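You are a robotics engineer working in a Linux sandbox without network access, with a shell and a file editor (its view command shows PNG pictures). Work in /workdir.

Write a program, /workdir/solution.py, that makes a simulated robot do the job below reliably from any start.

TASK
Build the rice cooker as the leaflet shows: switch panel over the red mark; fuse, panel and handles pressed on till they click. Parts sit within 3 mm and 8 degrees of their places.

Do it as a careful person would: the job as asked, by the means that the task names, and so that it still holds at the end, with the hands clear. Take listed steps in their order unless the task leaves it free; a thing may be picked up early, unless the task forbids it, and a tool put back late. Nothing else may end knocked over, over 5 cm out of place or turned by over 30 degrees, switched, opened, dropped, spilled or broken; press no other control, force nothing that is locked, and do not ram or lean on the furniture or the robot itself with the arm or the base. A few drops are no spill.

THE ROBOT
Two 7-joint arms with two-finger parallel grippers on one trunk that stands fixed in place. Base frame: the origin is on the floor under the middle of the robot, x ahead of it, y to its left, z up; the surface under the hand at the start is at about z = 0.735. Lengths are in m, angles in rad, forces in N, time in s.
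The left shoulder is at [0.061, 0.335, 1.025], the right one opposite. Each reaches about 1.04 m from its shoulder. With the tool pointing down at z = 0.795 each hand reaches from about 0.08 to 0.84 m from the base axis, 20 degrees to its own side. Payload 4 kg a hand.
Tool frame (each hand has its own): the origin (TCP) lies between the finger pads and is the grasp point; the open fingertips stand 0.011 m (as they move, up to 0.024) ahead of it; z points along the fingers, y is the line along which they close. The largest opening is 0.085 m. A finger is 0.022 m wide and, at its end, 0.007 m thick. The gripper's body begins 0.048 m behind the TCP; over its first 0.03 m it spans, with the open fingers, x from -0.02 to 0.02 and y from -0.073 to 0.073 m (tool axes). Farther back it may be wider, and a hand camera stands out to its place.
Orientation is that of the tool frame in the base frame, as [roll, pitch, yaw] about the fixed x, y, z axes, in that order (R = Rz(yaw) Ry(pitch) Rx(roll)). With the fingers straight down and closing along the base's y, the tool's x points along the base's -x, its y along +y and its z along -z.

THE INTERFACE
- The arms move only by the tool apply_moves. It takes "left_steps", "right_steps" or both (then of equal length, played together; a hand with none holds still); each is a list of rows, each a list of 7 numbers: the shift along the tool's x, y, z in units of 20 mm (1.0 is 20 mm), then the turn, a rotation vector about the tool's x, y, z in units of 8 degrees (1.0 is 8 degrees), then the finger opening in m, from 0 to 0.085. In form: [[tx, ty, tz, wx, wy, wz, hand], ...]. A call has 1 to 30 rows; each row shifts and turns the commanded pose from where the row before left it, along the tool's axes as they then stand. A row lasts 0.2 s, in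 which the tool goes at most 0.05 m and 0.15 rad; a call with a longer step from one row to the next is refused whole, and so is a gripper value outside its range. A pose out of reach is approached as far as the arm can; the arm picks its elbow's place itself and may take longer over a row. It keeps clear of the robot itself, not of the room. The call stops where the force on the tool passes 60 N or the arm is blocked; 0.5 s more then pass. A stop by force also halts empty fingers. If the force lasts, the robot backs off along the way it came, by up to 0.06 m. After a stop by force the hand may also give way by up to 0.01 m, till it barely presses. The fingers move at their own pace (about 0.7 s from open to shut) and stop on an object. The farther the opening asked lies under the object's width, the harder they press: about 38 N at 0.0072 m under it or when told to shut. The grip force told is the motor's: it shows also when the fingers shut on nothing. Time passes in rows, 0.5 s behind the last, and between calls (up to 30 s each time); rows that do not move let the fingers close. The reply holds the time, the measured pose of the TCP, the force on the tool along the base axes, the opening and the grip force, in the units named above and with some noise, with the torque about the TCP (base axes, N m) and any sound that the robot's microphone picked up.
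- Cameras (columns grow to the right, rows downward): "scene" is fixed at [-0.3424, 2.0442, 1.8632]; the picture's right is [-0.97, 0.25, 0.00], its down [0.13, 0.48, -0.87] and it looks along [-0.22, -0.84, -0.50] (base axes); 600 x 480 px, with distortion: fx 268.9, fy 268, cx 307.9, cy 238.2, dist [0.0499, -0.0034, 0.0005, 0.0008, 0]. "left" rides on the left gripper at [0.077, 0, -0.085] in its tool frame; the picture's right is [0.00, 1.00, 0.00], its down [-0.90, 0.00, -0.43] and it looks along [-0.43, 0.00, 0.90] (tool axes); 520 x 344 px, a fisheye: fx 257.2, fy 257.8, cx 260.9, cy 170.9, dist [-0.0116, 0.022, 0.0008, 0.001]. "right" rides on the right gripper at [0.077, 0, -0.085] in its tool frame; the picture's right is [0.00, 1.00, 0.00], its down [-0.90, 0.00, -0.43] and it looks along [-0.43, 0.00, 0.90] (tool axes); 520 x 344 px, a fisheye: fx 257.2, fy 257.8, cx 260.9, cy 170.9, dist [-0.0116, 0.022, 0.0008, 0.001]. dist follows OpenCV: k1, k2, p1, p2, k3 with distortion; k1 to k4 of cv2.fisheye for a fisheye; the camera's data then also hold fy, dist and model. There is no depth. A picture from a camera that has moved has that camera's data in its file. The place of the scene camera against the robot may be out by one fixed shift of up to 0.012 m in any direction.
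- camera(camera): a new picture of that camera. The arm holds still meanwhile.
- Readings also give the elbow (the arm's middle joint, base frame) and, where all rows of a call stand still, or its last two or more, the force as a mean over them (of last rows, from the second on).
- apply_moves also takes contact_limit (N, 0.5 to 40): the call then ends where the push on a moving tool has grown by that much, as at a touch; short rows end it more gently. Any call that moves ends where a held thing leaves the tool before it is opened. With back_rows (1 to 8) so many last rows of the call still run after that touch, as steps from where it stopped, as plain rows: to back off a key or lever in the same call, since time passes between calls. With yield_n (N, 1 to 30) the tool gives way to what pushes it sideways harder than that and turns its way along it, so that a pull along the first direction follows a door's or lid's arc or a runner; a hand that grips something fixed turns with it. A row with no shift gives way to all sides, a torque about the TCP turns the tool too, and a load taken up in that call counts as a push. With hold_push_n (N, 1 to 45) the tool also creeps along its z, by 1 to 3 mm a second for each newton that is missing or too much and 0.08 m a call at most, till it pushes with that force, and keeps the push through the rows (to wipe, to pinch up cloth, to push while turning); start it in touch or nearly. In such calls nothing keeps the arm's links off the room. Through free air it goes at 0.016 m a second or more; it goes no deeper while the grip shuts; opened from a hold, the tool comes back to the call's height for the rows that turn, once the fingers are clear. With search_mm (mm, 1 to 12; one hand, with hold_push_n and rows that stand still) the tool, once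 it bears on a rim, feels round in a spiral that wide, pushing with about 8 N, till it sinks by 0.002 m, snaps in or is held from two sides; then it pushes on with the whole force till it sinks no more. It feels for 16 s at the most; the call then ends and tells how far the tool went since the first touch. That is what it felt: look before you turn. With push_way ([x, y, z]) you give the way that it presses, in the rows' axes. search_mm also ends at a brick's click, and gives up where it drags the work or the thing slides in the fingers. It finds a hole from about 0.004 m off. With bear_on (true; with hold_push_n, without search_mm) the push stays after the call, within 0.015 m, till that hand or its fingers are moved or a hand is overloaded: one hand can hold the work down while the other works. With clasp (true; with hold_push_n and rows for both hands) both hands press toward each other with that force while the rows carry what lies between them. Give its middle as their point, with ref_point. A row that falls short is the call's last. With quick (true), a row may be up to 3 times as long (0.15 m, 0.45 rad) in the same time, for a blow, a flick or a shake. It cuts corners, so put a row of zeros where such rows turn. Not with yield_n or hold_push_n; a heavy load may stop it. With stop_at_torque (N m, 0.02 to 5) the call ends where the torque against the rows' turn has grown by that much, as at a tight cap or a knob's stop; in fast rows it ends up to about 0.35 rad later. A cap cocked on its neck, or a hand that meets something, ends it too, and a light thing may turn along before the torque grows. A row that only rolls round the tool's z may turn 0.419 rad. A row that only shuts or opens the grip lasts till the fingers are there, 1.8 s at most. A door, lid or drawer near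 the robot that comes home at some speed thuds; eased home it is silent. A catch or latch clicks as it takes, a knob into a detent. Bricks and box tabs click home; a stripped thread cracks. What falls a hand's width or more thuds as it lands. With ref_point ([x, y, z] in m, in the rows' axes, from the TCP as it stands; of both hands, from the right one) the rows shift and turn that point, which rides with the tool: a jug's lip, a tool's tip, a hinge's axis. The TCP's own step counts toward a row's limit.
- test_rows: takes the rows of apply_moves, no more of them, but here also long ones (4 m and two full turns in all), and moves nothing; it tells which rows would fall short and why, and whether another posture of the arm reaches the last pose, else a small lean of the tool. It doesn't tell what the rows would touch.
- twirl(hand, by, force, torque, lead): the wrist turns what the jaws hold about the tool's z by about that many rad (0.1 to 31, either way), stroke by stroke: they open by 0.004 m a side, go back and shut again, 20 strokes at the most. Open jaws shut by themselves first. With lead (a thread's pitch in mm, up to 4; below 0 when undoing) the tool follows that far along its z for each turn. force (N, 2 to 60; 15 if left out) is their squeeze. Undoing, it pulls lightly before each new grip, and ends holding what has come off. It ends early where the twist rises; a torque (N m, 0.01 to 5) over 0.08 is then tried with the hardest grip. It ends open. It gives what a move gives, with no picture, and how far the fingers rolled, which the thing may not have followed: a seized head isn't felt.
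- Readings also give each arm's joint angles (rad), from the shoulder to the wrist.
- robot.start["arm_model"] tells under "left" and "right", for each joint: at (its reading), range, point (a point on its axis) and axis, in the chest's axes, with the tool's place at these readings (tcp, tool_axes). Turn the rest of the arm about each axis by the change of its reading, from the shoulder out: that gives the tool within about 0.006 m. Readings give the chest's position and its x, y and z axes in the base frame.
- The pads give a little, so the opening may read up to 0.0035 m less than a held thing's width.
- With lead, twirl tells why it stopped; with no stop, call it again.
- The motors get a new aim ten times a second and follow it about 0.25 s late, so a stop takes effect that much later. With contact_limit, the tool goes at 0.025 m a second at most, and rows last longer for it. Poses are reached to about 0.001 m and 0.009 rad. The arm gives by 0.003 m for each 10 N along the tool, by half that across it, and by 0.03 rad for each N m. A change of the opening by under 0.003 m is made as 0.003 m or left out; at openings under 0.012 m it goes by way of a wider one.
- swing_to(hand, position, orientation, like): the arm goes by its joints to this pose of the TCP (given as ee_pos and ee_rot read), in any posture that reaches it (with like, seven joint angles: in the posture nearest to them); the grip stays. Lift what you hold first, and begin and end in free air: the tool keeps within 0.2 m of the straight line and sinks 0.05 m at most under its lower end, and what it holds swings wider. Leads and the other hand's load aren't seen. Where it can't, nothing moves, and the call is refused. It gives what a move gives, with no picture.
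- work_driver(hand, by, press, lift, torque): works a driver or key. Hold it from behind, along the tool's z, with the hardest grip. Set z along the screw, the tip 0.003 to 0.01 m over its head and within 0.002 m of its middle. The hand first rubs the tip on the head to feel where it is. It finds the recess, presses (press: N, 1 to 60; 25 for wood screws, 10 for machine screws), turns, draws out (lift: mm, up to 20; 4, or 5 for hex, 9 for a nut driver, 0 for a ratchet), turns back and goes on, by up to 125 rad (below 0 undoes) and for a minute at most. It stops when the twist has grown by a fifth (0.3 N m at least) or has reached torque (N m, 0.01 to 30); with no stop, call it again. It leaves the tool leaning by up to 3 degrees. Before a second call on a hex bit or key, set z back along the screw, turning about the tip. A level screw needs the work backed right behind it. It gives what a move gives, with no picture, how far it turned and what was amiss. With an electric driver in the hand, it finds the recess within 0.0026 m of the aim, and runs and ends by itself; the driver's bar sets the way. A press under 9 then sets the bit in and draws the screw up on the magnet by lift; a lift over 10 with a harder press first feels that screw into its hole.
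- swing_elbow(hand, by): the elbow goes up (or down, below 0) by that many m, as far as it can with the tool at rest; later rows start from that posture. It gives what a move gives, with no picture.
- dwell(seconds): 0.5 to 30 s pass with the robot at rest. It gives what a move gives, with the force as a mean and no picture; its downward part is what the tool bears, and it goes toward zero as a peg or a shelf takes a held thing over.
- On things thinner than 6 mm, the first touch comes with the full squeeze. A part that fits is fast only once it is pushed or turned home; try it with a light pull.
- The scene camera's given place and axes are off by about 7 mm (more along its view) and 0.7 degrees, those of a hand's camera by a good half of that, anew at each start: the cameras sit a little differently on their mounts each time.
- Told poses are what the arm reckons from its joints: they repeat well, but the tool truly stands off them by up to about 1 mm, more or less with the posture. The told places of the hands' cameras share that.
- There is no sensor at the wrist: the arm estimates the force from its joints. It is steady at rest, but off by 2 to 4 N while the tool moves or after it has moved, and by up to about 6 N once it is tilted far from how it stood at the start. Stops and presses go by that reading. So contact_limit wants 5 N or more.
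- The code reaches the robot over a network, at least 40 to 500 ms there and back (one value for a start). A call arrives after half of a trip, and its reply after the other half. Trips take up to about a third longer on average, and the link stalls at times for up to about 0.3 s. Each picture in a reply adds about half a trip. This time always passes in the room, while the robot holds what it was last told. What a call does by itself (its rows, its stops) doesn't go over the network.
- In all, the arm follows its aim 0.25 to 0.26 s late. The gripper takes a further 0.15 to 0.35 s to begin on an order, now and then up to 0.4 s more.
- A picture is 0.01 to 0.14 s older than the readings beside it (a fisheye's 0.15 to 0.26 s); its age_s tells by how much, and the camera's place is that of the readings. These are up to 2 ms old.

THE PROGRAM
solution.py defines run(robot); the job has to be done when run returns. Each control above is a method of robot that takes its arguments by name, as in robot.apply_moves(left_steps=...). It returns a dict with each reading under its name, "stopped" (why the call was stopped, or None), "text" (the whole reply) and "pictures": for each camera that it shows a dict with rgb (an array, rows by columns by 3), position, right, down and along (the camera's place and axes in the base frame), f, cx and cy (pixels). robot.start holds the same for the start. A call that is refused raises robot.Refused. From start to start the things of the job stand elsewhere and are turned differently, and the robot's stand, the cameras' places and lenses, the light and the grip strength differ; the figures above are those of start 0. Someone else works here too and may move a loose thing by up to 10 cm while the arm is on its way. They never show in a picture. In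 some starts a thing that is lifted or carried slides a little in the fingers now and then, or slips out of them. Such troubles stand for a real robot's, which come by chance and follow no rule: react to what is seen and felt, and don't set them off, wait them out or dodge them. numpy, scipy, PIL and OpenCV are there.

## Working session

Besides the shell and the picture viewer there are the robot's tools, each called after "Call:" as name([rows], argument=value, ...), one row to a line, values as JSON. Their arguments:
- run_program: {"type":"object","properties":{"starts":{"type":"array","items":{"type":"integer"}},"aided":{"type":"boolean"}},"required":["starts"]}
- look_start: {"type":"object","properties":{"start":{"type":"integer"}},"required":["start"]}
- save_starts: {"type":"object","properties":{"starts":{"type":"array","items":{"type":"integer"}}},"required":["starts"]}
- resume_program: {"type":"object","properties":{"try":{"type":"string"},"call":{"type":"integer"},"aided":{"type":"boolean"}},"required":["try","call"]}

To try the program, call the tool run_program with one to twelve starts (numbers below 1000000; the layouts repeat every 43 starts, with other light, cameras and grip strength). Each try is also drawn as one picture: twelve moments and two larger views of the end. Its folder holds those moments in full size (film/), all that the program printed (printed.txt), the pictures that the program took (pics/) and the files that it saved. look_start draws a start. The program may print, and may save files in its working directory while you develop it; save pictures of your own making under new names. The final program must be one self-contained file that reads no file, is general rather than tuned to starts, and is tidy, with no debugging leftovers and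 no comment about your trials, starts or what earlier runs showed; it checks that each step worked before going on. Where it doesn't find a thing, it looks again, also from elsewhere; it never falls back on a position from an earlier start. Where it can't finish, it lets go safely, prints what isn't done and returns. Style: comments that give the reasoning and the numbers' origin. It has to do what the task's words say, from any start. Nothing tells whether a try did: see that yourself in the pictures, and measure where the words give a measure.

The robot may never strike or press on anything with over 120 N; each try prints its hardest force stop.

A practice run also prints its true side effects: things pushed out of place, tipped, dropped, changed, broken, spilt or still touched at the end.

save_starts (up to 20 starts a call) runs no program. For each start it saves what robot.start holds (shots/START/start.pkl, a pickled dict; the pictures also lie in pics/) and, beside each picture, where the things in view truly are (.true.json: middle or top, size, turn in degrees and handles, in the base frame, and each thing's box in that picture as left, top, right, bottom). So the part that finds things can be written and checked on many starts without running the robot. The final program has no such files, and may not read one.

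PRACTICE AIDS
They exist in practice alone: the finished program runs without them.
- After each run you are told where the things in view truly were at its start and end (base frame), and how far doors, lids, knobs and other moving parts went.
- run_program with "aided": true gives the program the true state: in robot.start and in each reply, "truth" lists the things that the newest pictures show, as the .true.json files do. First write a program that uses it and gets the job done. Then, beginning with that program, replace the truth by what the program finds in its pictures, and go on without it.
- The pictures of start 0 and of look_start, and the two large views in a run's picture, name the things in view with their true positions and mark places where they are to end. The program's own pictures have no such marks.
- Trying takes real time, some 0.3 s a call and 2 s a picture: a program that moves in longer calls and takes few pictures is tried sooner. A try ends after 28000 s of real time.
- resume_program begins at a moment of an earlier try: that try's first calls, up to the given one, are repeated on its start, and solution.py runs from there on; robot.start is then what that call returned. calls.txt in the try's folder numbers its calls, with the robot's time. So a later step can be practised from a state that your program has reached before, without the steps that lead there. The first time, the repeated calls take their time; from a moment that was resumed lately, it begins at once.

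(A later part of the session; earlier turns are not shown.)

```bash
cd /workdir && cat src/p3_arm.py src/p4_plan.py
```

```text
# ---------------------------------------------------------------- arms

OPEN = 85 * MM
STRETCH = 0.725         # shoulder to wrist: 10 mm short of a straight arm
FOLDED = 0.315          # the same with the elbow 0.2 rad short of its limit
PACE, TURNING = 45 * MM, 0.14                 # a row may take 50 mm and 0.15 rad
TOUCH = 6               # N: the least contact that the arm tells from its own motion
FINGERS_DOWN = np.diag([-1.0, 1, -1])


def tool_axes(heading, lean=(0, 0, 0)):
    """Fingers down with the camera facing along the heading, then leant by a level turn."""
    return turn(lean) @ turn(heading * Z) @ FINGERS_DOWN


def heading_and_lean(pose):
    hinge = np.cross(-Z, pose[:3, 2])
    lean = unit(hinge) * np.arctan2(np.linalg.norm(hinge), -pose[2, 2])
    level = turn(-lean) @ pose[:3, :3] @ FINGERS_DOWN
    return np.arctan2(level[1, 0], level[0, 0]), lean


def glide(start, end, laps=0, pace=PACE):
    """Poses, one a row, on the straight line; laps adds whole turns to the shortest turn."""
    (heading, lean), (last_heading, last_lean) = heading_and_lean(start), heading_and_lean(end)
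    swing = (last_heading - heading + np.pi) % (2 * np.pi) - np.pi + 2 * np.pi * laps
    shift, tip = end[:3, 3] - start[:3, 3], last_lean - lean
    count = 1 + int(max(np.linalg.norm(shift) / pace, (abs(swing) + np.linalg.norm(tip)) / TURNING))
    return [frame(start[:3, 3] + share * shift, tool_axes(heading + share * swing, lean + share * tip))
            for share in np.arange(1, count + 1) / count]


class Chain:
    """The joints of one arm, from the robot's own model of it."""

    def __init__(self, model, chest):
        self.zero, self.limits = np.array(model["at"]), np.array(model["range"])
        self.axes = unit(np.array(model["axis"]) @ chest[:3, :3].T)
        self.points = carry(chest, np.array(model["point"]))
        self.tool = chest @ frame(
            model["tcp"], Rotation.from_matrix(np.transpose(model["tool_axes"])).as_matrix())
        self.shoulder = self.points[1]
        self.upper_arm, self.forearm = np.linalg.norm(self.points[[3, 5]] - self.points[[1, 3]], axis=1)
        # A straight wrist loses a way of turning, so it keeps to the side that it is bent to.
        self.limits[5, int(self.zero[5] < 0)] = 0

    def forward(self, angles):
        """The tool's pose, and a point and the direction of each joint's axis."""
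        rotation, shift, points, axes = np.eye(3), np.zeros(3), [], []
        for axis, point, change in zip(self.axes, self.points, angles - self.zero):
            points.append(rotation @ point + shift)
            axes.append(rotation @ axis)
            rotation = rotation @ turn(axis * change)
            shift = points[-1] - rotation @ point
        return frame(shift, rotation) @ self.tool, np.array(points), np.array(axes)

    def follow(self, angles, poses, spare):
        """The joint angles and elbow places on the way through these poses, or None where a
        joint gets nearer to its limit than spare. Like the robot, it moves the joints least."""
        least = np.minimum(self.limits[:, 0] + spare, angles - 0.01)
        most = np.maximum(self.limits[:, 1] - spare, angles + 0.01)
        elbows = []
        for pose in poses:
            for _ in range(2):
                tool, points, axes = self.forward(angles)
                miss = np.r_[pose[:3, 3] - tool[:3, 3],
                             cv2.Rodrigues(pose[:3, :3] @ tool[:3, :3].T)[0][:, 0]]
                rates = np.c_[np.cross(axes, tool[:3, 3] - points), axes]
                angles = angles + rates @ np.linalg.solve(rates.T @ rates + 1e-4 * np.eye(6), miss)
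            if np.any(angles < least) or np.any(angles > most):
                return None
            elbows.append(points[3])
        return angles, np.array(elbows)

    def wrist(self, poses):
        """The way from the shoulder to the wrist."""
        return poses[..., :3, 3] - WRIST * poses[..., :3, 2] - self.shoulder

    def leeway(self, poses):
        """How far the arm, elbow up, is from too straight or too folded at each of these poses.
        The wrist's bend has to lie between 0.3 and 1.85 rad; a radian of it counts as 0.15 m."""
        along, length = unit(self.wrist(poses)), np.linalg.norm(self.wrist(poses), axis=-1)
        droop = np.arccos(np.clip((self.forearm ** 2 + length ** 2 - self.upper_arm ** 2)
                                  / (2 * self.forearm * length), -1, 1))[..., None]
        forearm = np.cos(droop) * along - np.sin(droop) * unit(Z - along * along[..., 2:])
        bend = np.arccos(np.clip((forearm * poses[..., :3, 2]).sum(-1), -1, 1))
        return np.min([STRETCH - length, length - FOLDED, 0.15 * (bend - 0.3), 0.15 * (1.85 - bend)], axis=0)

    def drawn_in(self, pose):
        """The pose, shifted level toward the shoulder as far as is needed to reach it."""
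        out = self.wrist(pose)
        excess = np.linalg.norm(out[:2]) - np.sqrt(max(STRETCH ** 2 - out[2] ** 2, 0))
        return frame(-max(excess, 0) * unit(out * (1, 1, 0))) @ pose


class Hand:
    """One arm with its gripper and camera."""

    def __init__(self, robot, side):
        self.robot, self.side, self.eye = robot, side, Eye()
        start = robot.start
        self.chain = Chain(start["arm_model"][side],
                           frame(start["chest position"], np.transpose(start["chest axes"])))
        # What it carries, that thing's pose in the tool, its width there, and where it was taken.
        self.load = self.hold = self.width = self.origin = None
        self.clicked = False
        self.read(start)
        self.aim, self.asked = self.pose, OPEN
        self.shot = Shot(start["pictures"][side], self.eye, OPEN)

    def read(self, reply):
        def own(name):
            return np.array(reply[f"{self.side}_{name}"])

        self.pose = frame(own("ee_pos"), Rotation.from_euler("xyz", own("ee_rot")).as_matrix())
        self.angles, self.opening, self.stopped = own("joint angles"), float(own("opening")), reply["stopped"]
        self.clicked |= any(sound in reply.get("heard", "") for sound in ("snap", "click"))
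        if self.load:
            self.load.pose = self.pose @ self.hold

    def _send(self, poses, **options):
        """One call that goes through the poses, one a row."""
        rows = []
        for before, after in zip([self.aim] + poses, poses):
            step = inverse(before) @ after
            rows.append([*(step[:3, 3] / (20 * MM)).tolist(),
                         *(turn_vector(step[:3, :3]) / (8 * DEG)).tolist(), float(self.asked)])
        self.read(self.robot.apply_moves(**{f"{self.side}_steps": rows}, **options))
        self.aim = self.pose if self.stopped else poses[-1]
        if self.load and not self.holds():
            raise Trouble(f"the {self.load.kind.name} has slipped out of the fingers")

    def holds(self):
        """Whether the fingers stand as far apart as their load is wide."""
        return abs(self.opening - self.width) < 3 * MM

    def play(self, poses):
        """Go through the poses in free air."""
        for first in range(0, len(poses), 30):
            self._send(poses[first:first + 30])
            if self.stopped:
                raise Trouble(f"the {self.side} hand was {self.stopped}")
            # Rows count from the commanded pose, which the arm trails by up to 0.5 mm. So the
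            # aim is kept by reckoning, and only drawn toward the readings.
            trail = self.pose[:3, 3] - self.aim[:3, 3]
            trust = 1 if np.linalg.norm(trail) > 1.5 * MM else 0.25
            twist = turn_vector(self.pose[:3, :3] @ self.aim[:3, :3].T)
            self.aim = nudged(self.aim, trust * np.r_[trail, twist], np.eye(3), self.aim[:3, 3])

    def ease_to(self, pose, pace=8 * MM):
        """A slow straight move with two rows of rest, that ends within 0.3 mm."""
        self.play(glide(self.aim, pose, pace=pace) + [pose, pose])

    def sink_to(self, height, pace):
        """Go straight down to this height, or to the first touch; it ends without pressing.
        Feeling moves come out up to 5 % long or short, so each stretch starts from the reading."""
        line = self.aim
        while True:
            poses = glide(self.aim, raised(line, height - line[2, 3]), pace=pace)
            self._send(poses[:30], contact_limit=TOUCH)
            self.aim = raised(line, self.pose[2, 3] - line[2, 3])
            if self.stopped:
                return
            if len(poses) <= 30:
                break
        if self.pose[2, 3] > height + MM:
            self._send([raised(self.aim, self.pose[2, 3] - height - 0.5 * MM)])
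            self.aim = raised(line, self.pose[2, 3] - line[2, 3])

    def push(self, force, **search):
        """Press straight down with this force for some seconds; the push ends with the call."""
        self._send([self.aim] * 8, hold_push_n=force, push_way=(-self.aim[2, :3]).tolist(), **search)
        self.aim = self.pose

    def grip(self, opening):
        self.asked = np.clip(opening, 0, OPEN)
        self._send([self.aim] * 2)

    def lift_elbow(self):
        """The elbow creeps sideways from move to move; at its highest it is clear of the wall."""
        elbow, wrist = self.chain.forward(self.angles)[1][[3, 5]] - self.chain.shoulder
        if abs(elbow @ unit(np.cross(wrist, Z))) > 60 * MM:
            self.read(self.robot.swing_elbow(hand=self.side, by=0.2))
            self.aim = self.pose

    def look(self):
        self.shot = Shot(self.robot.camera(camera=self.side)["pictures"][self.side], self.eye, self.opening)
        return self.shot


# ---------------------------------------------------------------- ways through the room

WIDE_BERTH = 18 * MM    # kept from everything on the way over the bench
SPARE = 0.2             # rad that a plan leaves each joint short of its limit
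OVER_ALL = 140 * MM     # the tool point's height at which the fingers clear the shell by as much


class Bench:
    """All that is known to stand on and around the bench."""

    def __init__(self, hands):
        self.hands, self.mat, self.furniture, self.things = hands, None, [], []

    def furnish(self, mat):
        self.mat = mat
        self.furniture = [Thing(WALL, mat), Thing(NEXT_PLACE, mat), Thing(LEAFLET, mat @ LEAFLET_ON_MAT)]

    def besides(self, *things):
        return [thing for thing in self.things if thing not in things]

    def above(self, x, y, z, heading):
        """A pose of the tool over the mat; from its middle in mm, heading in degrees."""
        return self.mat @ frame(np.array([x, y, z]) * MM, tool_axes(heading * DEG))

    def home(self, hand):
        """Where a hand waits while the other one works: aside, but far enough out that the
        upper arm does not stand upright, where the shoulder's joints line up."""
        return self.above(-200, 520, 170, -90) if hand.side == "left" else self.above(-225, -250, 170, 90)

    def gap(self, hand, poses, balls, ignore=None):
        """The least distance (up to 30 mm) of these balls, riding on the tool, from anything."""
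        poses = np.array(poses)
        points = (balls[:, :3] @ poses[:, :3, :3].transpose(0, 2, 1) + poses[:, None, :3, 3]).reshape(-1, 3)
        radii = np.tile(balls[:, 3], len(poses))
        idle = [Thing(IDLE_HAND, frame(self.home(other)[:3, 3])) for other in self.hands if other is not hand]
        least = min(30 * MM, (points[:, 2] - radii).min() - BENCH_Z)
        for thing in self.besides(ignore) + self.furniture + idle:
            local = carry(inverse(thing.pose), points)
            near = np.maximum(thing.kind.low - local, local - thing.kind.high).max(1) - radii < least
            if near.any():
                # Parts may stand close to the wall, which is drawn 10 mm too near: it needs less berth.
                least = min(least, (thing.distance(points[near]) - radii[near]).min() * (6 if thing.kind is WALL else 1))
        return least

    def follow(self, hand, angles, poses, spare):
        """The joint angles after these poses, or None if a joint or the wall is in the way."""
        if np.linalg.norm(hand.chain.wrist(np.array(poses)), axis=1).max() > STRETCH + 3 * MM:
            return None
        result = hand.chain.follow(angles, poses, spare)
        if result and self.furniture[0].distance(result[1]).min() > 70 * MM:
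            return result[0]
        return None

    def way(self, hand, start, angles, goal, opening, load=None, hold=None, spare=SPARE):
        """Legs (up, over, down) as low as is safe, and the joint angles at their end; or None."""
        balls = hand_balls(opening)
        if load:
            balls = np.vstack([balls, np.c_[carry(hold, load.kind.skin), np.zeros(len(load.kind.skin))]])

        def clear(first, last, laps, margin):
            return self.gap(hand, [first] + glide(first, last, laps, 12 * MM), balls, load) >= margin

        tight = min(0.5 * MM, self.gap(hand, [start, goal], balls, load) - 0.5 * MM)
        # A load is carried low, where a slip does least harm. An empty hand goes over the tallest
        # part, since someone may have moved it.
        lowest = min(start[2, 3], goal[2, 3]) if load else BENCH_Z + OVER_ALL
        for laps in (0, 1, -1):
            if self.follow(hand, angles, [*map(hand.chain.drawn_in, glide(start, goal, laps))], spare) is None:
                continue
            for level in np.arange(lowest, BENCH_Z + 0.36, 15 * MM):
                first, last = (hand.chain.drawn_in(raised(pose, max(level - pose[2, 3], 0)))
                               for pose in (start, goal))
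                if not (clear(first, last, laps, WIDE_BERTH) and clear(start, first, 0, tight)
                        and clear(last, goal, 0, tight)):
                    continue
                legs = [glide(start, first), [*map(hand.chain.drawn_in, glide(first, last, laps))],
                        glide(last, goal)]
                legs = [leg for leg, before in zip(legs, (start, first, last))
                        if not np.allclose(leg[-1], before, atol=1e-4)]
                end = self.follow(hand, angles, sum(legs, [start]), spare)
                if end is not None:
                    return legs, end
        return None


# ---------------------------------------------------------------- choosing hand and grip

ROOMY = 1.5             # the crowding of a hand that has 3.5 mm of room
HOVER = 45 * MM         # from this far above its grip the hand looks at a part once more
Grip = namedtuple("Grip", "pose width opening cost")      # pose: the tool's, in the part's frame
Move = namedtuple("Move", "thing hand grip goal")
TURNED = [np.eye(3), ON_SIDE, ON_SIDE.T, ON_SIDE @ ON_SIDE]       # the rests that a part is turned to


def up_of(pose):
    """Which of its own axes points up."""
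    return tuple(np.round(pose[2, :3]))


def level_grips(kind, pinch, up):
    """Fingertip places, tool axes and costs for lifting a part and setting it down as it is.
    The hand leans only about the line along which the fingers close, so the pads stay flat."""
    heights = kind.skin @ up
    for y, lean in itertools.product((pinch.direction, -pinch.direction), (0, 7, -7, 14, -14, 21, -21, 28, -28)):
        z = -np.cos(lean * DEG) * up - np.sin(lean * DEG) * np.cross(y, up)
        # The leaning pad's lower corner goes as deep as the bite allows.
        lowest = max(heights.max() - kind.bite, heights.min() + 1.5 * MM)
        depth = heights.max() - lowest - PAD * abs(np.sin(lean * DEG))
        if depth > 2.5 * MM:
            # The pad's middle line crosses the pinch half way down the gripped stretch.
            crossing = pinch.point + (heights.max() - depth / 2 - pinch.point @ up) * up
            yield crossing - z * depth / 2 / (z @ up), y, z, pinch.cost + abs(lean) / 20


def tipping_grips(kind, pinch, up, up_after):
    """The same for a quarter turn: the hand leans by about half of it at either end."""
    for y, lean in itertools.product((pinch.direction, -pinch.direction), (35, 40, 45, 50, 55)):
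        z = -np.cos(lean * DEG) * up - np.sin(lean * DEG) * up_after
        lowest = [max((kind.skin @ axis).max() - 25 * MM, (kind.skin @ axis).min() + 1.5 * MM)
                  + PAD * abs(np.cross(y, z) @ axis) for axis in (up, up_after)]
        yield np.linalg.solve([up, up_after, y], [*lowest, pinch.point @ y]), y, z, 0


@cache
def grips(kind, up, up_after):
    """The grips for lifting a part with one of its axes up and setting it down with the same
    or the next one up."""
    up, up_after, found = np.array(up), np.array(up_after), []
    for pinch in kind.pinches:
        slant = max(abs(pinch.direction @ up), abs(pinch.direction @ up_after))
        if pinch.cost and abs((pinch.point - kind.middle) @ up) > 4.5 * MM:
            continue
        if slant < 0.1 and up @ up_after > 0.5:
            options = level_grips(kind, pinch, up)
        elif slant < 0.1 and up @ up_after > -0.5 and not pinch.cost:
            options = tipping_grips(kind, pinch, up, up_after)
        elif kind is POT and up @ Z > 0.5 < up_after @ Z:
            z = unit(np.cross(pinch.direction, np.cross(pinch.direction, Z)))
            options = [(pinch.point, side * pinch.direction, z, 0) for side in (1, -1)]
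        else:
            continue
        opening = min(pinch.width + kind.spare, OPEN)
        balls = hand_balls(opening)
        for tip, y, z, cost in options:
            pose = frame(tip - tip_ahead(pinch.width) * z, np.array([np.cross(y, z), y, z]).T)
            if (kind.distance(carry(pose, balls[:, :3])) - balls[:, 3]).min() > 1 * MM:
                found.append(Grip(pose, pinch.width, opening, cost))
    return found


@contextmanager
def supposing(thing, pose):
    """For planning: the thing stands at this pose meanwhile."""
    before, thing.pose = thing.pose, pose
    try:
        yield
    finally:
        thing.pose = before


class Planner:
    def __init__(self, bench):
        self.bench = bench

    def crowding(self, hand, thing, pose, opening):
        """The cost of bringing the fingers straight down to this pose: nil with 8 mm of room."""
        balls = hand_balls(opening)
        if self.bench.gap(hand, [pose], balls, thing) < 0.5 * MM:
            return np.inf
        gap = self.bench.gap(hand, [raised(pose, h * MM) for h in (6, 14, 24, 34, 45, 60, 80)], balls, thing)
        return np.inf if gap < 1.5 * MM else max(8 * MM - gap, 0) / (3 * MM)

    def blindness(self, thing, pose, grip):
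        """The cost of a grip over which the camera cannot see a small part at this pose."""
        camera = carry(raised(pose @ grip.pose, HOVER), CAMERA)
        line = carry(pose, thing.kind.middle) - camera
        run = min(other.hit(camera, unit(line)[None])[0] for other in self.bench.besides(thing))
        # The last 12 mm may pass through the pin or the blade that takes the part.
        return 3 * (thing.kind not in LARGE and run < np.linalg.norm(line) - 12 * MM)

    def strain(self, hand, poses, hover):
        """The cost of the arm's posture over each of these poses: nil with 40 mm of leeway."""
        leeway = np.minimum(hand.chain.leeway(poses), hand.chain.leeway(raised(poses, hover)))
        return np.where(leeway > 4 * MM, np.maximum(1 - leeway / (40 * MM), 0), np.inf)

    def liftable(self, thing, crowded=np.inf):
        """Whether a hand gets at the thing where it lies, less crowded than that."""
        up = up_of(thing.pose)
        return any(self.strain(hand, thing.pose @ grip.pose, HOVER) < np.inf
                   and self.crowding(hand, thing, thing.pose @ grip.pose, grip.opening) < crowded
                   for grip in grips(thing.kind, up, up) for hand in self.bench.hands)

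    def visit(self, hand, start, angles, end, hover, *held):
        """The joint angles after going over this pose, down to it and up again; or None."""
        above = raised(end, hover)
        way = self.bench.way(hand, start, angles, above, *held)
        return way and self.bench.follow(hand, way[1], glide(above, end) + glide(end, above), SPARE)

    def moves(self, thing, goals, hover=HOVER, extra=0):
        """The moves that bring the thing to one of the goals in one grip: the best for each goal,
        the cheapest first. Room and joints are checked only for those that come to the top.
        The goals have the same side up; extra is what each costs of itself."""
        options = grips(thing.kind, up_of(thing.pose), up_of(goals[0]))
        if not options:
            return
        picks = thing.pose @ np.array([grip.pose for grip in options])
        puts = np.array(goals)[:, None] @ np.array([grip.pose for grip in options])
        swings = np.array([apart(thing.pose, goal)[1] for goal in goals])
        queue = []
        for side, hand in enumerate(self.bench.hands):
            costs = ((0.2 * swings + extra)[:, None] + self.strain(hand, puts, hover) + self.strain(hand, picks, HOVER)
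                     + [grip.cost + 0.1 * apart(hand.aim, pick)[1] for grip, pick in zip(options, picks)])
            queue += [(costs[goal, grip], False, side, goal, grip) for goal, grip in np.argwhere(costs < np.inf)]
        heapq.heapify(queue)

        @cache
        def pick_crowding(hand, grip):
            return self.crowding(hand, thing, picks[grip], options[grip].opening)

        @cache
        def lifted(hand, grip):
            return self.visit(hand, hand.aim, hand.angles, picks[grip], HOVER, options[grip].opening)

        done, failures = set(), 0
        while queue and failures < 40:
            cost, checked, side, goal, grip = heapq.heappop(queue)
            hand, put, width = self.bench.hands[side], puts[goal, grip], options[grip].width
            if goal in done or pick_crowding(hand, grip) == np.inf:
                continue
            if not checked:
                cost += pick_crowding(hand, grip) + self.crowding(hand, thing, put, width + thing.kind.release)
                cost += sum(self.blindness(thing, pose, options[grip]) for pose in (thing.pose, goals[goal]))
                if cost < np.inf:
                    heapq.heappush(queue, (cost, True, side, goal, grip))
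            elif lifted(hand, grip) is not None:
                angles = self.visit(hand, raised(picks[grip], HOVER), lifted(hand, grip), put, hover,
                                    width, thing, inverse(options[grip].pose))
                if angles is not None and self.bench.way(hand, raised(put, hover), angles, self.bench.home(hand), width):
                    done.add(goal)
                    yield Move(thing, hand, options[grip], goals[goal])
                else:
                    failures += 1

    def free_spots(self, thing):
        """Places on the bench with room around them, best where both hands reach well."""
        grid = np.array(list(itertools.product(range(-260, 121, 20), range(-280, 301, 20), [10]))) * MM
        places = carry(self.bench.mat, grid)
        # The hands need 70 mm around the base for their work.
        room = np.min([np.linalg.norm((places - other.middle)[:, :2], axis=1) - other.kind.high[0]
                       - (70 * MM if other.kind is BASE and thing.kind in LARGE else 0)
                       if other.kind in LARGE else other.distance(places)
                       for other in self.bench.besides(thing) + self.bench.furniture], axis=0)
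        room -= thing.kind.high[0] if thing.kind in LARGE else thing.kind.reach
        far = np.max([np.linalg.norm(places - hand.chain.shoulder, axis=1) for hand in self.bench.hands], axis=0)
        worth = np.minimum(room, 70 * MM) - 0.15 * far - 0.1 * np.linalg.norm(places - thing.middle, axis=1)
        spots = []
        for index in np.argsort(-worth):
            if room[index] > 12 * MM and all(np.linalg.norm(places[index, :2] - spot) > 70 * MM for spot in spots):
                spots.append(places[index, :2])
        return spots[:8]

    def set_downs(self, thing, rest):
        """Moves that lay the thing on a free spot, resting as given."""
        headings = np.arange(0, 360, 30) * DEG
        goals = [resting(thing.kind, *spot, heading, rest) for spot in self.free_spots(thing) for heading in headings]
        return self.moves(thing, goals, extra=0.7 * (np.arange(len(goals)) // len(headings))) if goals else iter(())

    def chain(self, thing, seats, hover, shifts):
        """The first move of a chain that seats the thing: quarter turns until it is the right way
        up, with so many plain shifts among them, and then the move to the seat. Or None."""
        def turns_left(axes):
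            return min(round(1 - axes[2, :3] @ seat[2, :3]) for seat in seats)

        start = thing.pose
        if turns_left(start) == 0 and shifts == 0:
            return next(self.moves(thing, [seat for seat in seats if up_of(seat) == up_of(start)], hover), None)
        options = [(rest, shifts) for rest in TURNED if turns_left(rest) == turns_left(start) - 1]
        if shifts:
            options.insert(0, (start[:3, :3], shifts - 1))
        for rest, shifts_left in options:
            for move in itertools.islice(self.set_downs(thing, rest), 14):
                with supposing(thing, move.goal):
                    if self.chain(thing, seats, hover, shifts_left):
                        return move
        return None

    def clearing(self, thing):
        """A move that takes a loose neighbour out of the way of a thing that is hemmed in."""
        loose = [other for other in self.bench.besides(thing) if other.host is None and other.kind is not BASE]
        for other in sorted(loose, key=lambda other: other.distance(thing.middle[None])[0])[:4]:
            with supposing(other, raised(other.pose, -1)):
                if not self.liftable(thing):
                    continue
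            for move in itertools.islice(self.set_downs(other, other.pose[:3, :3]), 40):
                with supposing(other, move.goal):
                    if self.liftable(thing, ROOMY):
                        return move
        return None

    def next_move(self, thing, seats, hover):
        liftable = self.liftable(thing)
        for shifts in range(3 if liftable else 0):
            move = self.chain(thing, seats, hover, shifts)
            if move:
                return move
        move = None if liftable else self.clearing(thing)
        if move is None:
            raise Trouble(f"no grip brings the {thing.kind.name} to its seat")
        return move
```

```bash
cd /workdir && cat src/dev.py src/x.py build.py b.sh ed.py g.sh show.sh
```

```text
# ================================================================ development hooks (not in the final file)
import pickle, traceback, time
LOG = []
NOTES = []
NAMES = {'rice cooker base': BASE, 'ceramic post': POST, 'switch arm': LEVER, 'sensor spring': SPRING,
         'heating plate': PLATE, 'pot sensor': SENSOR, 'rice cooker shell': SHELL, 'inner pot': POT,
         'rice cooker lid': LID, 'thermal fuse': FUSE, 'switch panel': PANEL, 'side handle': HANDLE}


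class Spy:
    def __init__(self, robot):
        self._robot, self.start, self.Refused = robot, robot.start, robot.Refused
        self.calls = 0
        self.last = robot.start
        self.now = robot.start.get("time_s", 0)
        self.truth = robot.start.get("truth") or []
        LOG.append(("start", {}, robot.start))

    def __getattr__(self, name):
        def call(**kw):
            reply = getattr(self._robot, name)(**kw)
            self.calls += 1
            self.last = reply
            self.now = reply.get("time_s", self.now)
            if name == "camera":
                self.truth = reply.get("truth") or []
            LOG.append((name, kw, reply))
            extra = {k: v for k, v in reply.items() if k not in KNOWN and not k.startswith(("left", "right", "chest", "stopped in"))}
            why = reply.get("stopped") or ""
            if why and "changed by as much" not in why:
                extra["open"] = reply.get("left_opening"), reply.get("right_opening")
            if "changed by as much as was asked" in why:
                why = ""
            if extra or why:
                print(f"    [{self.calls}] {name}", why, extra or "")
            return reply
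        return call


KNOWN = {"stopped", "text", "time_s", "truth", "pictures", "taken"}


def against_truth(thing, axes=np.eye(3)):
    kind = thing.kind
    centre = carry(thing.pose, (kind.low + kind.high) / 2)
    same = [t for t in SPY.truth if NAMES.get(t["name"]) is kind]
    if not same:
        return ""
    t = min(same, key=lambda t: np.linalg.norm(t["centre"] - centre))
    return f"| t-e {np.round((t['centre'] - centre) @ axes / MM, 1)} tilt {t['tilt']}"


def faces_truth(thing):
    for t in SPY.truth:
        if NAMES.get(t["name"]) is thing.kind:
            axes = turn(t["yaw"] * DEG * Z) @ turn(t["tilt"] * DEG * X)
            return f"z agree {axes[:, 2] @ thing.pose[:3, 2]:.1f} y agree {axes[:, 1] @ thing.pose[:3, 1]:.1f}"


def found_note(thing, share):
    if JOB.rounds > 1 or share < 0.6:
        print(f"  found {thing.kind.name} {share:.2f}", np.round(thing.middle / MM), np.round(thing.pose[2, :3]))


def note(tag, thing, fit, before, shot, axes=np.eye(3)):
    move = (thing.middle - carry(before, thing.kind.middle)) @ axes / MM
    twist = turn_vector(thing.pose[:3, :3] @ before[:3, :3].T) @ axes / DEG
    print(f"  [{SPY.calls}] {tag} {thing.kind.name.split()[-1]} {fit.share:.2f}/{fit.count} d{np.round(move, 1)} r{np.round(twist, 1)}",
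          against_truth(thing, axes))
    NOTES.append((SPY.calls, tag, thing.kind.name, thing.pose, before, shot.eye.error,
                  [(t.kind.name, t.pose) for t in JOB.bench.things if t is not thing], shot.eye.gain, tuple(fit)))


def tell(move, final):
    thing = move.thing
    pick, put = thing.pose @ move.grip.pose, move.goal @ move.grip.pose
    (h0, l0), (h1, l1) = heading_and_lean(pick), heading_and_lean(put)
    print(f"[{SPY.calls}] t={SPY.now:.0f} {thing.kind.name} {'SEAT' if final else 'down'} {move.hand.side} w{move.grip.width / MM:.0f}",
          np.round(thing.middle / MM), f"h{h0 / DEG:.0f} l{np.linalg.norm(l0) / DEG:.0f} ->", np.round(move.goal[:3, 3] / MM),
          f"h{h1 / DEG:.0f} l{np.linalg.norm(l1) / DEG:.0f}")


SNAPS = {}
RESUME = None


def snapshot(job, step):
    things = job.bench.things
    SNAPS[SPY.calls] = dict(
        step=[s is step for s in STEPS].index(True), mat=job.bench.mat, start={k: v for k, v in FIRST.items() if k != "truth"}, rounds=job.rounds,
        things=[(t.kind.name, t.pose, things.index(t.host) if t.host else None, STEPS.index(t.step) if t.step else None, t.faces_known) for t in things],
        hands=[(h.aim, h.asked, h.eye.error, h.eye.gain, h.pose, h.angles, h.opening) for h in job.hands])


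def restore(robot, snap):
    global JOB, FIRST
    FIRST = robot.start = snap["start"]
    job = Job(robot)
    kinds = {k.name: k for k in COUNTS}
    job.bench.furnish(snap["mat"])
    job.rounds = snap["rounds"]
    job.bench.things[:] = [Thing(kinds[t[0]], t[1]) for t in snap["things"]]
    for kind in (BASE, SHELL, None):
      for thing, (_, pose, host, step, known) in zip(job.bench.things, snap["things"]):
        if kind in (None, thing.kind):
            thing.host = None if host is None else job.bench.things[host]
            thing.pose, thing.step, thing.faces_known = pose, None if step is None else STEPS[step], known
    for h, values in zip(job.hands, snap["hands"]):
        h.aim, h.asked, h.eye.error, h.eye.gain, h.pose, h.angles, h.opening = values
    return job, STEPS[snap["step"]:]


def experiment(job, steps):
    job.build((Trouble,))
    job.withdraw((Trouble,))


_run = run
_init = Job.__init__


def _new_init(self, robot):
    global JOB
    JOB = self
    _init(self, robot)


Job.__init__ = _new_init


def run(robot):
    global SPY
    global FIRST
    SPY = Spy(robot)
    FIRST = robot.start
    np.set_printoptions(precision=4, suppress=True, linewidth=200)
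    import builtins
    out = open("dev.txt", "w")
    real = builtins.print
    globals()["print"] = lambda *a, **k: (real(*a, **k, file=out), out.flush())
    try:
        if RESUME:
            SPY.calls = RESUME[1]
            experiment(*restore(SPY, pickle.load(open(f"/workdir/runs/{RESUME[0]}/snaps.pkl", "rb"))[RESUME[1]]))
        else:
            _run(SPY)
    except Exception:
        print(traceback.format_exc())
        real(traceback.format_exc()[-200:])
    real("end", SPY.calls, round(SPY.now), "left", len(JOB.steps_left()))
    with open("log.pkl", "wb") as f:
        pickle.dump(LOG, f)
    with open("notes.pkl", "wb") as f:
        pickle.dump(NOTES, f)
    with open("snaps.pkl", "wb") as f:
        pickle.dump(SNAPS, f)

# practice only: let go of some parts on purpose
_ease, _play = Hand.ease_to, Hand.play
DROPS = None


def _plan():
    global DROPS
    if DROPS is None:
        rng = np.random.default_rng(int(abs(FIRST["left_ee_pos"][0] * 1e4 + FIRST["right_ee_pos"][1] * 1e7)) + 1)
        kinds = [POST, FUSE, LEVER, SPRING, PLATE, SENSOR, SHELL, HANDLE, PANEL, POT, LID]
        DROPS = {kinds[i]: rng.choice(["hover", "hover", "mid"]) for i in rng.choice(len(kinds), 3, replace=False)}
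        print("PLAN", {k.name: str(v) for k, v in DROPS.items()})
    return DROPS


def _drop(hand):
    print("DROP", hand.load.kind.name, DROPS.pop(hand.load.kind), np.round(hand.load.middle / MM))
    for opening in (hand.opening + 12 * MM, hand.asked):
        hand.robot.apply_moves(**{f"{hand.side}_steps": [[0] * 6 + [float(min(opening, 0.085))]] * 4})


_insert = Job.insert


def insert(self, hand, step, host, seat):
    when = _plan().get(step.kind)
    if when:
        goal = raised(host.pose @ seat @ inverse(hand.hold), step.drop + step.hover)
        legs = self.bench.way(hand, hand.aim, hand.angles, goal, hand.opening, hand.load, hand.hold, 0.05)[0]
        poses = sum(legs, [])
        if when == "mid":
            poses = poses[:max(1, int(len(poses) * 0.6))]
        hand.play(poses)
        _drop(hand)
        hand.play([hand.aim])
    return _insert(self, hand, step, host, seat)


Job.insert = insert
TRIES = 4
import sys
parts=sys.argv[1:]
open('/workdir/solution.py','w').write(''.join(open(f'/workdir/src/{p}.py').read() for p in parts))
cd /workdir && python build.py p0_head p1_shapes p2_vision p2b_find p3_arm p4_plan p5_job dev "$@" && python -m py_compile solution.py
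def sub(path, old, new, count=1):
    s=open(path).read()
    assert s.count(old)>=1, (path, old[:60])
    assert count!=1 or s.count(old)==1, (path, old[:60], s.count(old))
    open(path,'w').write(s.replace(old,new))
def between(path, start, end, new):
    s=open(path).read(); a=s.index(start); b=s.index(end,a)
    open(path,'w').write(s[:a]+new+s[b:])
P0,P1,P2,P2B,P3,P4,P5=[f'/workdir/src/{n}.py' for n in 'p0_head p1_shapes p2_vision p2b_find p3_arm p4_plan p5_job'.split()]
python f.py "$@" | grep -v "load post\|load fuse\|load handle\|load sensor\|load panel\|load arm\|load spring\|^The rice" | sed 's/np.float64//g; s/  */ /g; s/; looking again//' | cut -c1-150 | awk '/^\[/{h=$0;next}{if(h){print h;h=""};print}'
show () 
{ 
    awk -v a=$2 -v b=$3 '{ if (match($0,/\[[0-9]+\]/)) c=substr($0,RSTART+1,RLENGTH-2)+0; if (c>=a && c<=b) print }' runs/$1/dev.txt | grep -v -e '  check  (' -e still -e '    mark' | cut -c1-140
}
```

```bash
cd /workdir && for s in 53 60 62 58; do echo "== $s"; sh g.sh 21:$s | tail -32; done; cat see.py see2.py lib.py dl.py | head -120
```

```text
== 53
 slide 0
 lower 17.7 True
 lower 18.8 True
 lower 19.0 True
 lower 18.9 True
 lower 16.5 True
 lower 18.8 True
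 lower 18.9 True
 lower 16.6 True
 trial [0.9 0.9]
[266] t=448 heating plate SEAT right w52 [531. 160. 744.] h90 l0 -> [ 614. -103. 755.] h87 l0
DROP heating plate hover [ 614. -103. 792.]
the heating plate has slipped out of the fingers
 still base [ 0.36 3268. ]
 search heating plate [((0.92), 613, -105, 764), ((0.13), 698, -233, 744)]
 found heating plate 0.92 [ 613. -105. 764.] [0. 0. 1.]
[310] t=518 pot sensor SEAT right w25 [ 699. -234. 743.] h90 l0 -> [ 613. -102. 768.] h87 l0
 faces False z agree 1.0 y agree -1.0
 faces False z agree 1.0 y agree -1.0
[357] t=576 shell SEAT left w5 [710. 130. 785.] h-89 l0 -> [ 613. -104. 751.] h-93 l0
DROP shell mid [663. 13. 850.]
the shell has slipped out of the fingers
 search shell [((0.23), 662, 20, 785), ((0.14), 616, -106, 801)]
 search shell [((0.2), 662, 21, 785), ((0.13), 611, -104, 801)]
the shell is not in sight
 search shell [((0.22), 664, 19, 785), ((0.16), 617, -107, 801)]
 search shell [((0.21), 663, 18, 785), ((0.13), 618, -106, 801)]
the shell is not in sight
 search shell [((0.23), 664, 19, 785), ((0.14), 617, -106, 801)]
 search shell [((0.21), 662, 21, 785), ((0.14), 616, -107, 801)]
the shell is not in sight
Not mounted: shell, side handle, side handle, switch panel, inner pot, lid
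== 60
===== 021_start60
[21] t=41 ceramic post SEAT right w15 [ 651. -242. 746.] h90 l0 -> [ 710. -111. 743.] h91 l0
PLAN {'heating plate': 'mid', 'pot sensor': 'hover', 'switch panel': 'hover'}
[206] t=320 heating plate SEAT right w52 [407. 64. 744.] h6 l0 -> [ 668. -112. 755.] h1 l0
DROP heating plate mid [569. -47. 794.]
the heating plate has slipped out of the fingers
 search heating plate [((0.5), 567, -51, 744), ((0.38), 669, -108, 764)]
 search heating plate [((0.57), 567, -51, 744), ((0.35), 665, -112, 764)]
 found heating plate 0.57 [567. -51. 744.] [0. 0. 1.]
[262] t=406 heating plate SEAT right w52 [567. -51. 744.] h92 l0 -> [ 668. -112. 755.] h91 l0
 [269] loose plate 0.39/176 d[-0.4 2.4 0. ] r[0. 0. 1.1] | t-e [ 0.9 -0.9 7.5] tilt 15
the heating plate is not where it was
 search heating plate [((0.54), 568, -50, 744), ((0.37), 670, -108, 764)]
 search heating plate [((0.57), 568, -50, 744), ((0.35), 666, -112, 764)]
 found heating plate 0.57 [568. -50. 744.] [0. 0. 1.]
[309] t=489 heating plate SEAT right w52 [568. -50. 744.] h93 l0 -> [ 668. -112. 755.] h91 l0
 [316] loose plate 0.41/175 d[-0.6 2. 0. ] r[0. 0. 0.4] | t-e [ 0.8 -1. 7.5] tilt 15
 [319] apply_moves stopped in row 2 (right hand): the held thing left the tool; the commanded pose is now the measured one {'open': (0.0853, 0.0444)}
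the fingers did not close on the heating plate
 search heating plate [((0.54), 561, -49, 744), ((0.36), 669, -107, 764)]
 search heating plate [((0.58), 560, -48, 744), ((0.35), 666, -111, 764)]
 found heating plate 0.58 [560. -48. 744.] [0. 0. 1.]
[356] t=572 heating plate SEAT right w52 [560. -48. 744.] h91 l0 -> [ 668. -112. 755.] h91 l0
 [364] loose plate 0.47/178 d[-0.4 0.9 0. ] r[0. 0. 1.] | t-e [ 1. -0.4 6.5] tilt 16
 [367] apply_moves stopped in row 2 (right hand): the held thing left the tool; the commanded pose is now the measured one {'open': (0.0853, 0.0476)}
the fingers did not close on the heating plate
Not mounted: heating plate, pot sensor, shell, side handle, side handle, switch panel, inner pot, lid
== 62
===== 021_start62
[20] t=44 ceramic post SEAT right w15 [ 458. -192. 746.] h90 l0 -> [ 696. -145. 743.] h96 l0
PLAN {'ceramic post': 'mid', 'sensor spring': 'hover', 'switch arm': 'hover'}
DROP ceramic post mid [ 577. -170. 797.]
the ceramic post has slipped out of the fingers
 search ceramic post [((0.83), 576, -168, 746), ((0.59), 688, 250, 743), ((0.37), 505, 130, 762), ((0.32), 500, 206, 765)]
 found ceramic post 0.83 [ 576. -168. 746.] [0. 0. 1.]
[81] t=176 ceramic post SEAT right w15 [ 385. -108. 746.] h90 l7 -> [727. -80. 743.] h171 l7
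 [88] loose post 0.02/41 d[15. 7.3 0. ] r[0. 0. 0.] | t-e [ -7.8 -97.3 0. ] tilt 0
the ceramic post is not where it was
 still ceramic post [ 0.01 315. ]
 search ceramic post [((0.82), 297, -91, 746), ((0.4), 495, 208, 762), ((0.37), 448, -97, 743), ((0.36), 401, 140, 762)]
 found ceramic post 0.82 [297. -91. 746.] [0. 0. 1.]
[163] t=317 thermal fuse down right w26 [ 660. -237. 741.] h122 l0 -> [356. -3. 741.] h122 l0
 check pot 0.38/119, fuse 0.55/73 (4)
[185] t=354 thermal fuse down right w26 [361. -9. 741.] h122 l45 -> [360. -10. 735.] h120 l45
 [192] loose fuse 0.65/82 d[ 0.9 -1.7 0. ] r[-0. 0. -5.8] | t-e [-1.7 2.7 0. ] tilt 90
 lower 4.9 True
[232] t=438 switch arm SEAT right w9 [ 543. -328. 739.] h-171 l0 -> [ 694. -103. 743.] h-84 l0
DROP switch arm hover [ 694. -103. 780.]
the switch arm has slipped out of the fingers
 search switch arm [((0.46), 694, -98, 747), ((0.31), 445, 102, 739), ((0.28), 457, 174, 758), ((0.27), 430, 108, 739)]
 search switch arm [((0.46), 694, -98, 747), ((0.31), 445, 102, 739), ((0.31), 457, 175, 758), ((0.29), 512, 214, 758)]
the switch arm is not in sight
 search switch arm [((0.48), 697, -98, 747), ((0.33), 454, 174, 758), ((0.33), 445, 101, 739), ((0.27), 424, 109, 739)]
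 search switch arm [((0.56), 698, -98, 747), ((0.29), 455, 175, 758), ((0.29), 445, 103, 739), ((0.29), 424, 109, 739)]
the switch arm is not in sight
 search switch arm [((0.55), 698, -98, 747), ((0.32), 459, 174, 758), ((0.3), 446, 102, 739), ((0.27), 424, 110, 739)]
 search switch arm [((0.56), 698, -98, 747), ((0.35), 445, 102, 739), ((0.32), 428, -316, 739), ((0.31), 457, 175, 758)]
the switch arm is not in sight
Not mounted: switch arm, sensor spring, heating plate, pot sensor, shell, side handle, side handle, switch panel, inner pot, lid
== 58
===== 021_start58
[22] t=49 ceramic post SEAT right w15 [448. 11. 746.] h90 l0 -> [ 663. -102. 743.] h91 l0
PLAN {'pot sensor': 'hover', 'sensor spring': 'hover', 'switch panel': 'hover'}
[183] t=364 sensor spring SEAT right w16 [ 757. -133. 741.] h-0 l7 -> [ 621. -103. 751.] h1 l7
DROP sensor spring hover [ 621. -103. 785.]
the sensor spring has slipped out of the fingers
 search sensor spring [((0.69), 621, -102, 757), ((0.24), 428, -330, 743), ((0.17), 427, -245, 743)]
 found sensor spring 0.69 [ 621. -102. 757.] [0. 0. 1.]
[250] t=490 pot sensor SEAT right w25 [ 743. -233. 743.] h45 l0 -> [ 621. -103. 768.] h46 l0
DROP pot sensor hover [ 623. -103. 804.]
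the pot sensor has slipped out of the fingers
 search pot sensor [((0.95), 622, -103, 771), ((0.73), 622, -102, 782), ((0.2), 668, -111, 782)]
 found pot sensor 0.95 [ 622. -103. 771.] [0. 0. 1.]
the left hand has no clear way
the left hand has no clear way
the left hand has no clear way
the left hand has no clear way
Not mounted: shell, side handle, side handle, switch panel, inner pot, lid
from dl import *
import sys,functools
@functools.cache
def get(run,st): return load(run,st),notes(run,st)
def scene(run,st,call,tag=None):
    (L,shots),N=get(run,st)
    n=[n for n in N if n[0]==call and (tag is None or n[1]==tag)][-1]
    s=shot_at(shots,call);s.eye=Eye();s.eye.error=n[5];s.eye.gain=n[7]
    return s,Thing(KINDS[n[2]],n[3]),[Thing(KINDS[a],p) for a,p in n[6]],n
def view(s,th,others,size=420,dots=True,gamma=.8):
    e=s.edges_of(th,others)
    allp=s.project(carry(th.pose,th.kind.skin));allp=np.clip(allp,0,[520,344])
    c=(allp.min(0)+allp.max(0))/2;half=max(28,(allp.max(0)-allp.min(0)).max()/2*1.15+6);scale=size/2/half
    M=np.array([[scale,0,size/2-scale*c[0]],[0,scale,size/2-scale*c[1]]])
    im=cv2.warpAffine((255*(s.rgb[...,::-1]/255)**gamma).astype(np.uint8),M,(size,size),flags=cv2.INTER_CUBIC)
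    if len(e) and dots:
        px,nm=s.outline(th.pose,e);off,stg=snap(s.tones(th.kind),px,nm,e[:,6],1.5)
        for p,o,g in zip(px,off,stg):
            col=(0,255,0) if abs(o)<.8 and g>FAINT else (0,0,255) if g<=FAINT else (255,0,255)
            cv2.circle(im,tuple(np.round((M@[*p,1])*16).astype(int)),20,col,-1,cv2.LINE_AA,4)
    return im
if __name__=='__main__':
    ims=[]
    for a in sys.argv[1:]:
        run,st,call,*tag=a.split(':')
        s,th,others,n=scene(int(run),int(st),int(call),*tag)
        im=view(s,th,others);cv2.putText(im,f"{a} {n[8][0]:.2f}",(4,14),0,.5,(0,255,255));ims.append(im)
    cv2.imwrite('v/a.png',mont(ims,4))
from see import *
# whole pictures with edge dots of the fitted thing
def whole(s,th,others,scale=1.5,gamma=.8):
    im=cv2.resize((255*(s.rgb[...,::-1]/255)**gamma).astype(np.uint8),None,fx=scale,fy=scale,interpolation=cv2.INTER_CUBIC)
    e=s.edges_of(th,others)
    if len(e):
        px,nm=s.outline(th.pose,e);off,stg=snap(s.tones(th.kind),px,nm,e[:,6],1.5)
        for p,o,g in zip(px,off,stg):
            col=(0,255,0) if abs(o)<1.1 and g>FAINT else (0,0,255) if g<=FAINT else (255,0,255)
            cv2.circle(im,tuple(np.round(((p+.5)*scale-.5)*16).astype(int)),24,col,-1,cv2.LINE_AA,4)
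    return im
if __name__=='__main__':
    ims=[]
    for a in sys.argv[1:]:
        run,st,call,*tag=a.split(':')
        s,th,others,n=scene(int(run),int(st),int(call),*tag)
        im=whole(s,th,others);cv2.putText(im,f"{a} {n[8][0]:.2f}",(44,14),0,.5,(0,255,255));ims.append(im)
    cv2.imwrite('v/a.png',mont(ims,2))
import os
for _p in ['p0_head','p1_shapes','p2_vision','p2b_find','p3_arm','p4_plan','p5_job']:
    _f=f'/workdir/src/{_p}.py'
    if os.path.exists(_f): exec(compile(open(_f).read(),_f,'exec'))
from lib import *
import pickle,glob,time
from mont import mont
np.set_printoptions(precision=4,suppress=True,linewidth=200)
def load(run,start='*'):
    d=glob.glob(f'/workdir/runs/{run:03d}_start{start}')[0]
    L=pickle.load(open(d+'/log.pkl','rb'))
    eyes={'left':Eye(),'right':Eye()};shots=[];last=None
    for i,(n,k,r) in enumerate(L):
        if 'left_opening' in r: last=r
        for h in('left','right'):
            if h in r.get('pictures',{}):
                s=Shot(r['pictures'][h],eyes[h],last[h+'_opening']);s.side=h;s.truth=r.get('truth');s.call=i;shots.append(s)
    return L,shots
NAMES={'rice cooker base':BASE,'ceramic post':POST,'switch arm':LEVER,'sensor spring':SPRING,'heating plate':PLATE,'pot sensor':SENSOR,'rice cooker shell':SHELL,'inner pot':POT,'rice cooker lid':LID,'thermal fuse':FUSE,'switch panel':PANEL,'side handle':HANDLE}
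def truths(shots):
    out=[]
    for s in shots:
        for t in s.truth or []:
            if t['name'] in NAMES and not any(o['name']==t['name'] and np.linalg.norm(np.subtract(o['centre'],t['centre']))<.01 for o in out): out.append(t)
    return out
def draw(shot,things,scale=2,others=None,col=(0,255,0)):
    im=cv2.resize(shot.rgb[...,::-1],None,fx=scale,fy=scale,interpolation=cv2.INTER_CUBIC)
    for t in things:
        e=shot.edges_of(t,[o for o in (others or things) if o is not t])
        if len(e):
            for p in shot.project(carry(t.pose,e[:,:3])):
                cv2.circle(im,tuple(np.round(((p+.5)*scale-.5)*16).astype(int)),10,col,-1,cv2.LINE_AA,4)
    return im

SURVEYS=[(9,2)]+[(10,s) for s in (0,3,4,5,14,15,17,18)]
def from_truth(t):
    k=NAMES[t['name']];yaw=t['yaw']*DEG;c=np.array(t['centre'])
    if k is HANDLE: yaw+=np.pi/2
    rest=turn(np.pi/2*X) if t['tilt']>45 else np.eye(3)
    ax=turn(yaw*Z)@rest
    return Thing(k,frame(c-ax@((k.low+k.high)/2),ax))
def on_bench(t):
    t.pose[2,3]+=BENCH_Z-carry(t.pose,t.kind.skin)[:,2].min();return t
def err(th,T):
    t=min((t for t in T if t.kind is th.kind),key=lambda t:np.linalg.norm(t.middle-th.middle))
    a=min(apart(t.pose@s,th.pose)[1] for s in th.kind.alike)/DEG
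    return (th.middle-t.middle)/MM,a
def old(run,eyes):
    log,_=pickle.load(open(f'/workdir/runs/{run:03d}_start0/log.pkl','rb'));out=[]
    for name,cam,pic,rd,tr in log:
        s=Shot(pic,eyes[cam],rd[cam+'_opening']);s.name=name;s.side=cam;s.truth=tr;out.append(s)
    return out
def crop(shot,things,centre,half=70,scale=4,others=None,gamma=1,dots=True):
    c=shot.project(np.array(centre)); x0,y0=int(c[0])-half,int(c[1])-half
    M=np.array([[scale,0,-scale*x0+(scale-1)/2],[0,scale,-scale*y0+(scale-1)/2]],float)
    im=cv2.warpAffine((255*(shot.rgb[...,::-1]/255)**gamma).astype(np.uint8),M,(2*half*scale,)*2,flags=cv2.INTER_CUBIC)
    for t in things if dots else []:
        e=shot.edges_of(t,[o for o in (others or things) if o is not t])
        if len(e):
            for p in shot.project(carry(t.pose,e[:,:3])):
                cv2.circle(im,tuple(np.round((M@[*p,1])*16).astype(int)),14,(0,255,0),-1,cv2.LINE_AA,4)
    return im
KINDS={k.name:k for k in COUNTS}
def notes(run,start='*'):
    d=glob.glob(f'/workdir/runs/{run:03d}_start{start}')[0]
    return pickle.load(open(d+'/notes.pkl','rb'))
def shot_at(shots,call): return next(s for s in shots if s.call==call)
def tr(s,name): return [(t['centre'],t['yaw'],t['tilt'],t['foot_top_z']) for t in s.truth if name in t['name']]
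```

```bash
cd /workdir && . ./show.sh; show 021_start58 255 400 | tail -30; python calls.py 21 58 270 400 | cut -c1-220 | tail -30; cat calls.py
```

```text
  [257] loose sensor 0.77/84 d[ 0.4 -0.7  0. ] r[0. 0. 0.] | t-e [-0.2  0.4  0. ] tilt 0
  [262] load sensor 0.33/84 d[-0. -0. -0.] r[-0. -0.  0.] | t-e [-0.1  0.2 -0.8] tilt 0
DROP pot sensor hover [ 623. -103.  804.]
the pot sensor has slipped out of the fingers; looking again
  search pot sensor [(np.float64(0.95), 622, -103, 771), (np.float64(0.73), 622, -102, 782), (np.float64(0.2), 668, -111, 782)]
  found pot sensor 0.95 [ 622. -103.  771.] [0. 0. 1.]
  [294] host base 0.69/196 d[ 0.6 -0.6  0. ] r[0.  0.  0.8] | t-e [-1.6  0.5  0. ] tilt 0
  [294] seat sensor 0.97/64 d[1.  0.6 0. ] r[0. 0. 0.] | t-e [-0.6 -0.2  0. ] tilt 0
the left hand has no clear way; looking again
the left hand has no clear way; looking again
the left hand has no clear way; looking again
the left hand has no clear way; looking again
Not mounted: shell, side handle, side handle, switch panel, inner pot, lid
270 camera []
271 r 6 sum [-200.1 -150.1    0.3]   [630.4 -99.3 974.8] F [1.1 0.4 0.4] op 84.7 0  
272 camera []
273 r 12 sum [-13.6  84.1  -0. ]   [ 549.6 -151.1  974.8] F [ 2.7 -0.6 -0.3] op 84.7 0  
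274 camera []
275 r 12 sum [-22.8 135.5  -0.1]   [ 630.6 -280.1  974.5] F [0.5 1.2 0.8] op 84.7 0  
276 camera []
277 r 23 sum [-152.7   37.4   69.9]   [ 394.8 -355.1  906.1] F [ 1.6 -0.3 -0.3] op 84.7 0  
278 l 8 sum [-325.2   59.3  -71.8]   [479.6  90.8 976.3] F [-1.2  0.  -1.1] op 84.7 0  
279 camera []
280 l 5 sum [-172.2  113.6    1.2]   [592.9 -82.4 975.2] F [-0.9  2.5 -1.2] op 84.7 0  
281 camera []
282 l 1 sum [ 0.2 -0.2  0. ]   [592.9 -82.4 975.1] F [-0.8  2.5 -1.1] op 84.7 0  
283 l 12 sum [-10.8 -41.8   0.1]   [550.3 -61.  974.6] F [-1.9 -1.  -1.3] op 84.7 0  
284 camera []
285 l 12 sum [ -23.3 -135.7   -0.1]   [629.4  69.6 974.9] F [ 0.9  0.3 -3.1] op 84.7 0  
286 camera []
287 l 23 sum [-148.4 -210.1   70. ]   [420.2 415.2 905.7] F [-0.9 -1.3 -1. ] op 84.7 0  
288 r 10 sum [-338.6 -291.5   30.6]   [700.3 -29.4 874.4] F [-0.1  0.9  0.8] op 84.7 0  
289 camera []
290 r 1 sum [ 0.8  1.4 -0.6]   [698.4 -29.4 874.8] F [ 0.4 -0.3  0.5] op 84.7 0  
291 r 1 sum [-2.  -0.9 -0.1]   [700.2 -27.9 875.5] F [ 0.7 -1.6  0. ] op 84.7 0  
292 r 2 sum [-2.1 -3.6 83.5]   [703.2 -25.6 791.7] F [ 0.   0.1 -0.1] op 84.7 0  
293 r 2 sum [0. 0. 0.]   [703.5 -25.9 792.2] F [ 0.2 -0.1  0.3] op 84.7 0  
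294 camera []
295 r 2 sum [  1.9   3.4 -83.2]   [700.  -27.7 875.1] F [0.7 0.8 0. ] op 84.7 0  
296 r 10 sum [341.5 288.6 -30.3]   [ 394.6 -354.3  905. ] F [ 0.7  0.1 -0.2] op 84.7 0  
297 l 15 sum [-397.6  327.4   30.4]   [ 269.6 -179.3  875.1] F [-0.8 -0.6 -3.5] op 84.7 0  
298 camera []
from dl import *
import sys
run,st,a,b=map(int,sys.argv[1:5]);L,shots=load(run,st)
for i in range(a,b+1):
    n,k,r=L[i];side='left' if 'left_steps' in k or k.get('camera')=='left' or k.get('hand')=='left' else 'right'
    if n=='camera': print(i,'camera',[(t['name'][-6:],np.round(np.array(t['centre'])/MM).astype(int).tolist(),t['tilt']) for t in r.get('truth') or [] if any(w in t['name'] for w in sys.argv[5:])]);continue
    rows=np.array(k.get(side+'_steps',[[0]*7]))
    print(i,side[0],len(rows),'sum',np.round(rows[:,:3].sum(0)*20,1),'lim' if 'contact_limit' in k else '',k.get('hold_push_n',''),np.round(np.array(r[side+'_ee_pos'])/MM,1),'F',np.round(r[side+'_ft_force'],1),'op',round(r[side+'_opening']/MM,1),round(r[side+'_grip_force']),str(r['stopped'] or '')[:40],r.get('heard',''))Traceback (most recent call last):
  File "/workdir/calls.py", line 5, in <module>
    n,k,r=L[i];side='left' if 'left_steps' in k or k.get('camera')=='left' or k.get('hand')=='left' else 'right'
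          ~^^^
IndexError: list index out of range
```

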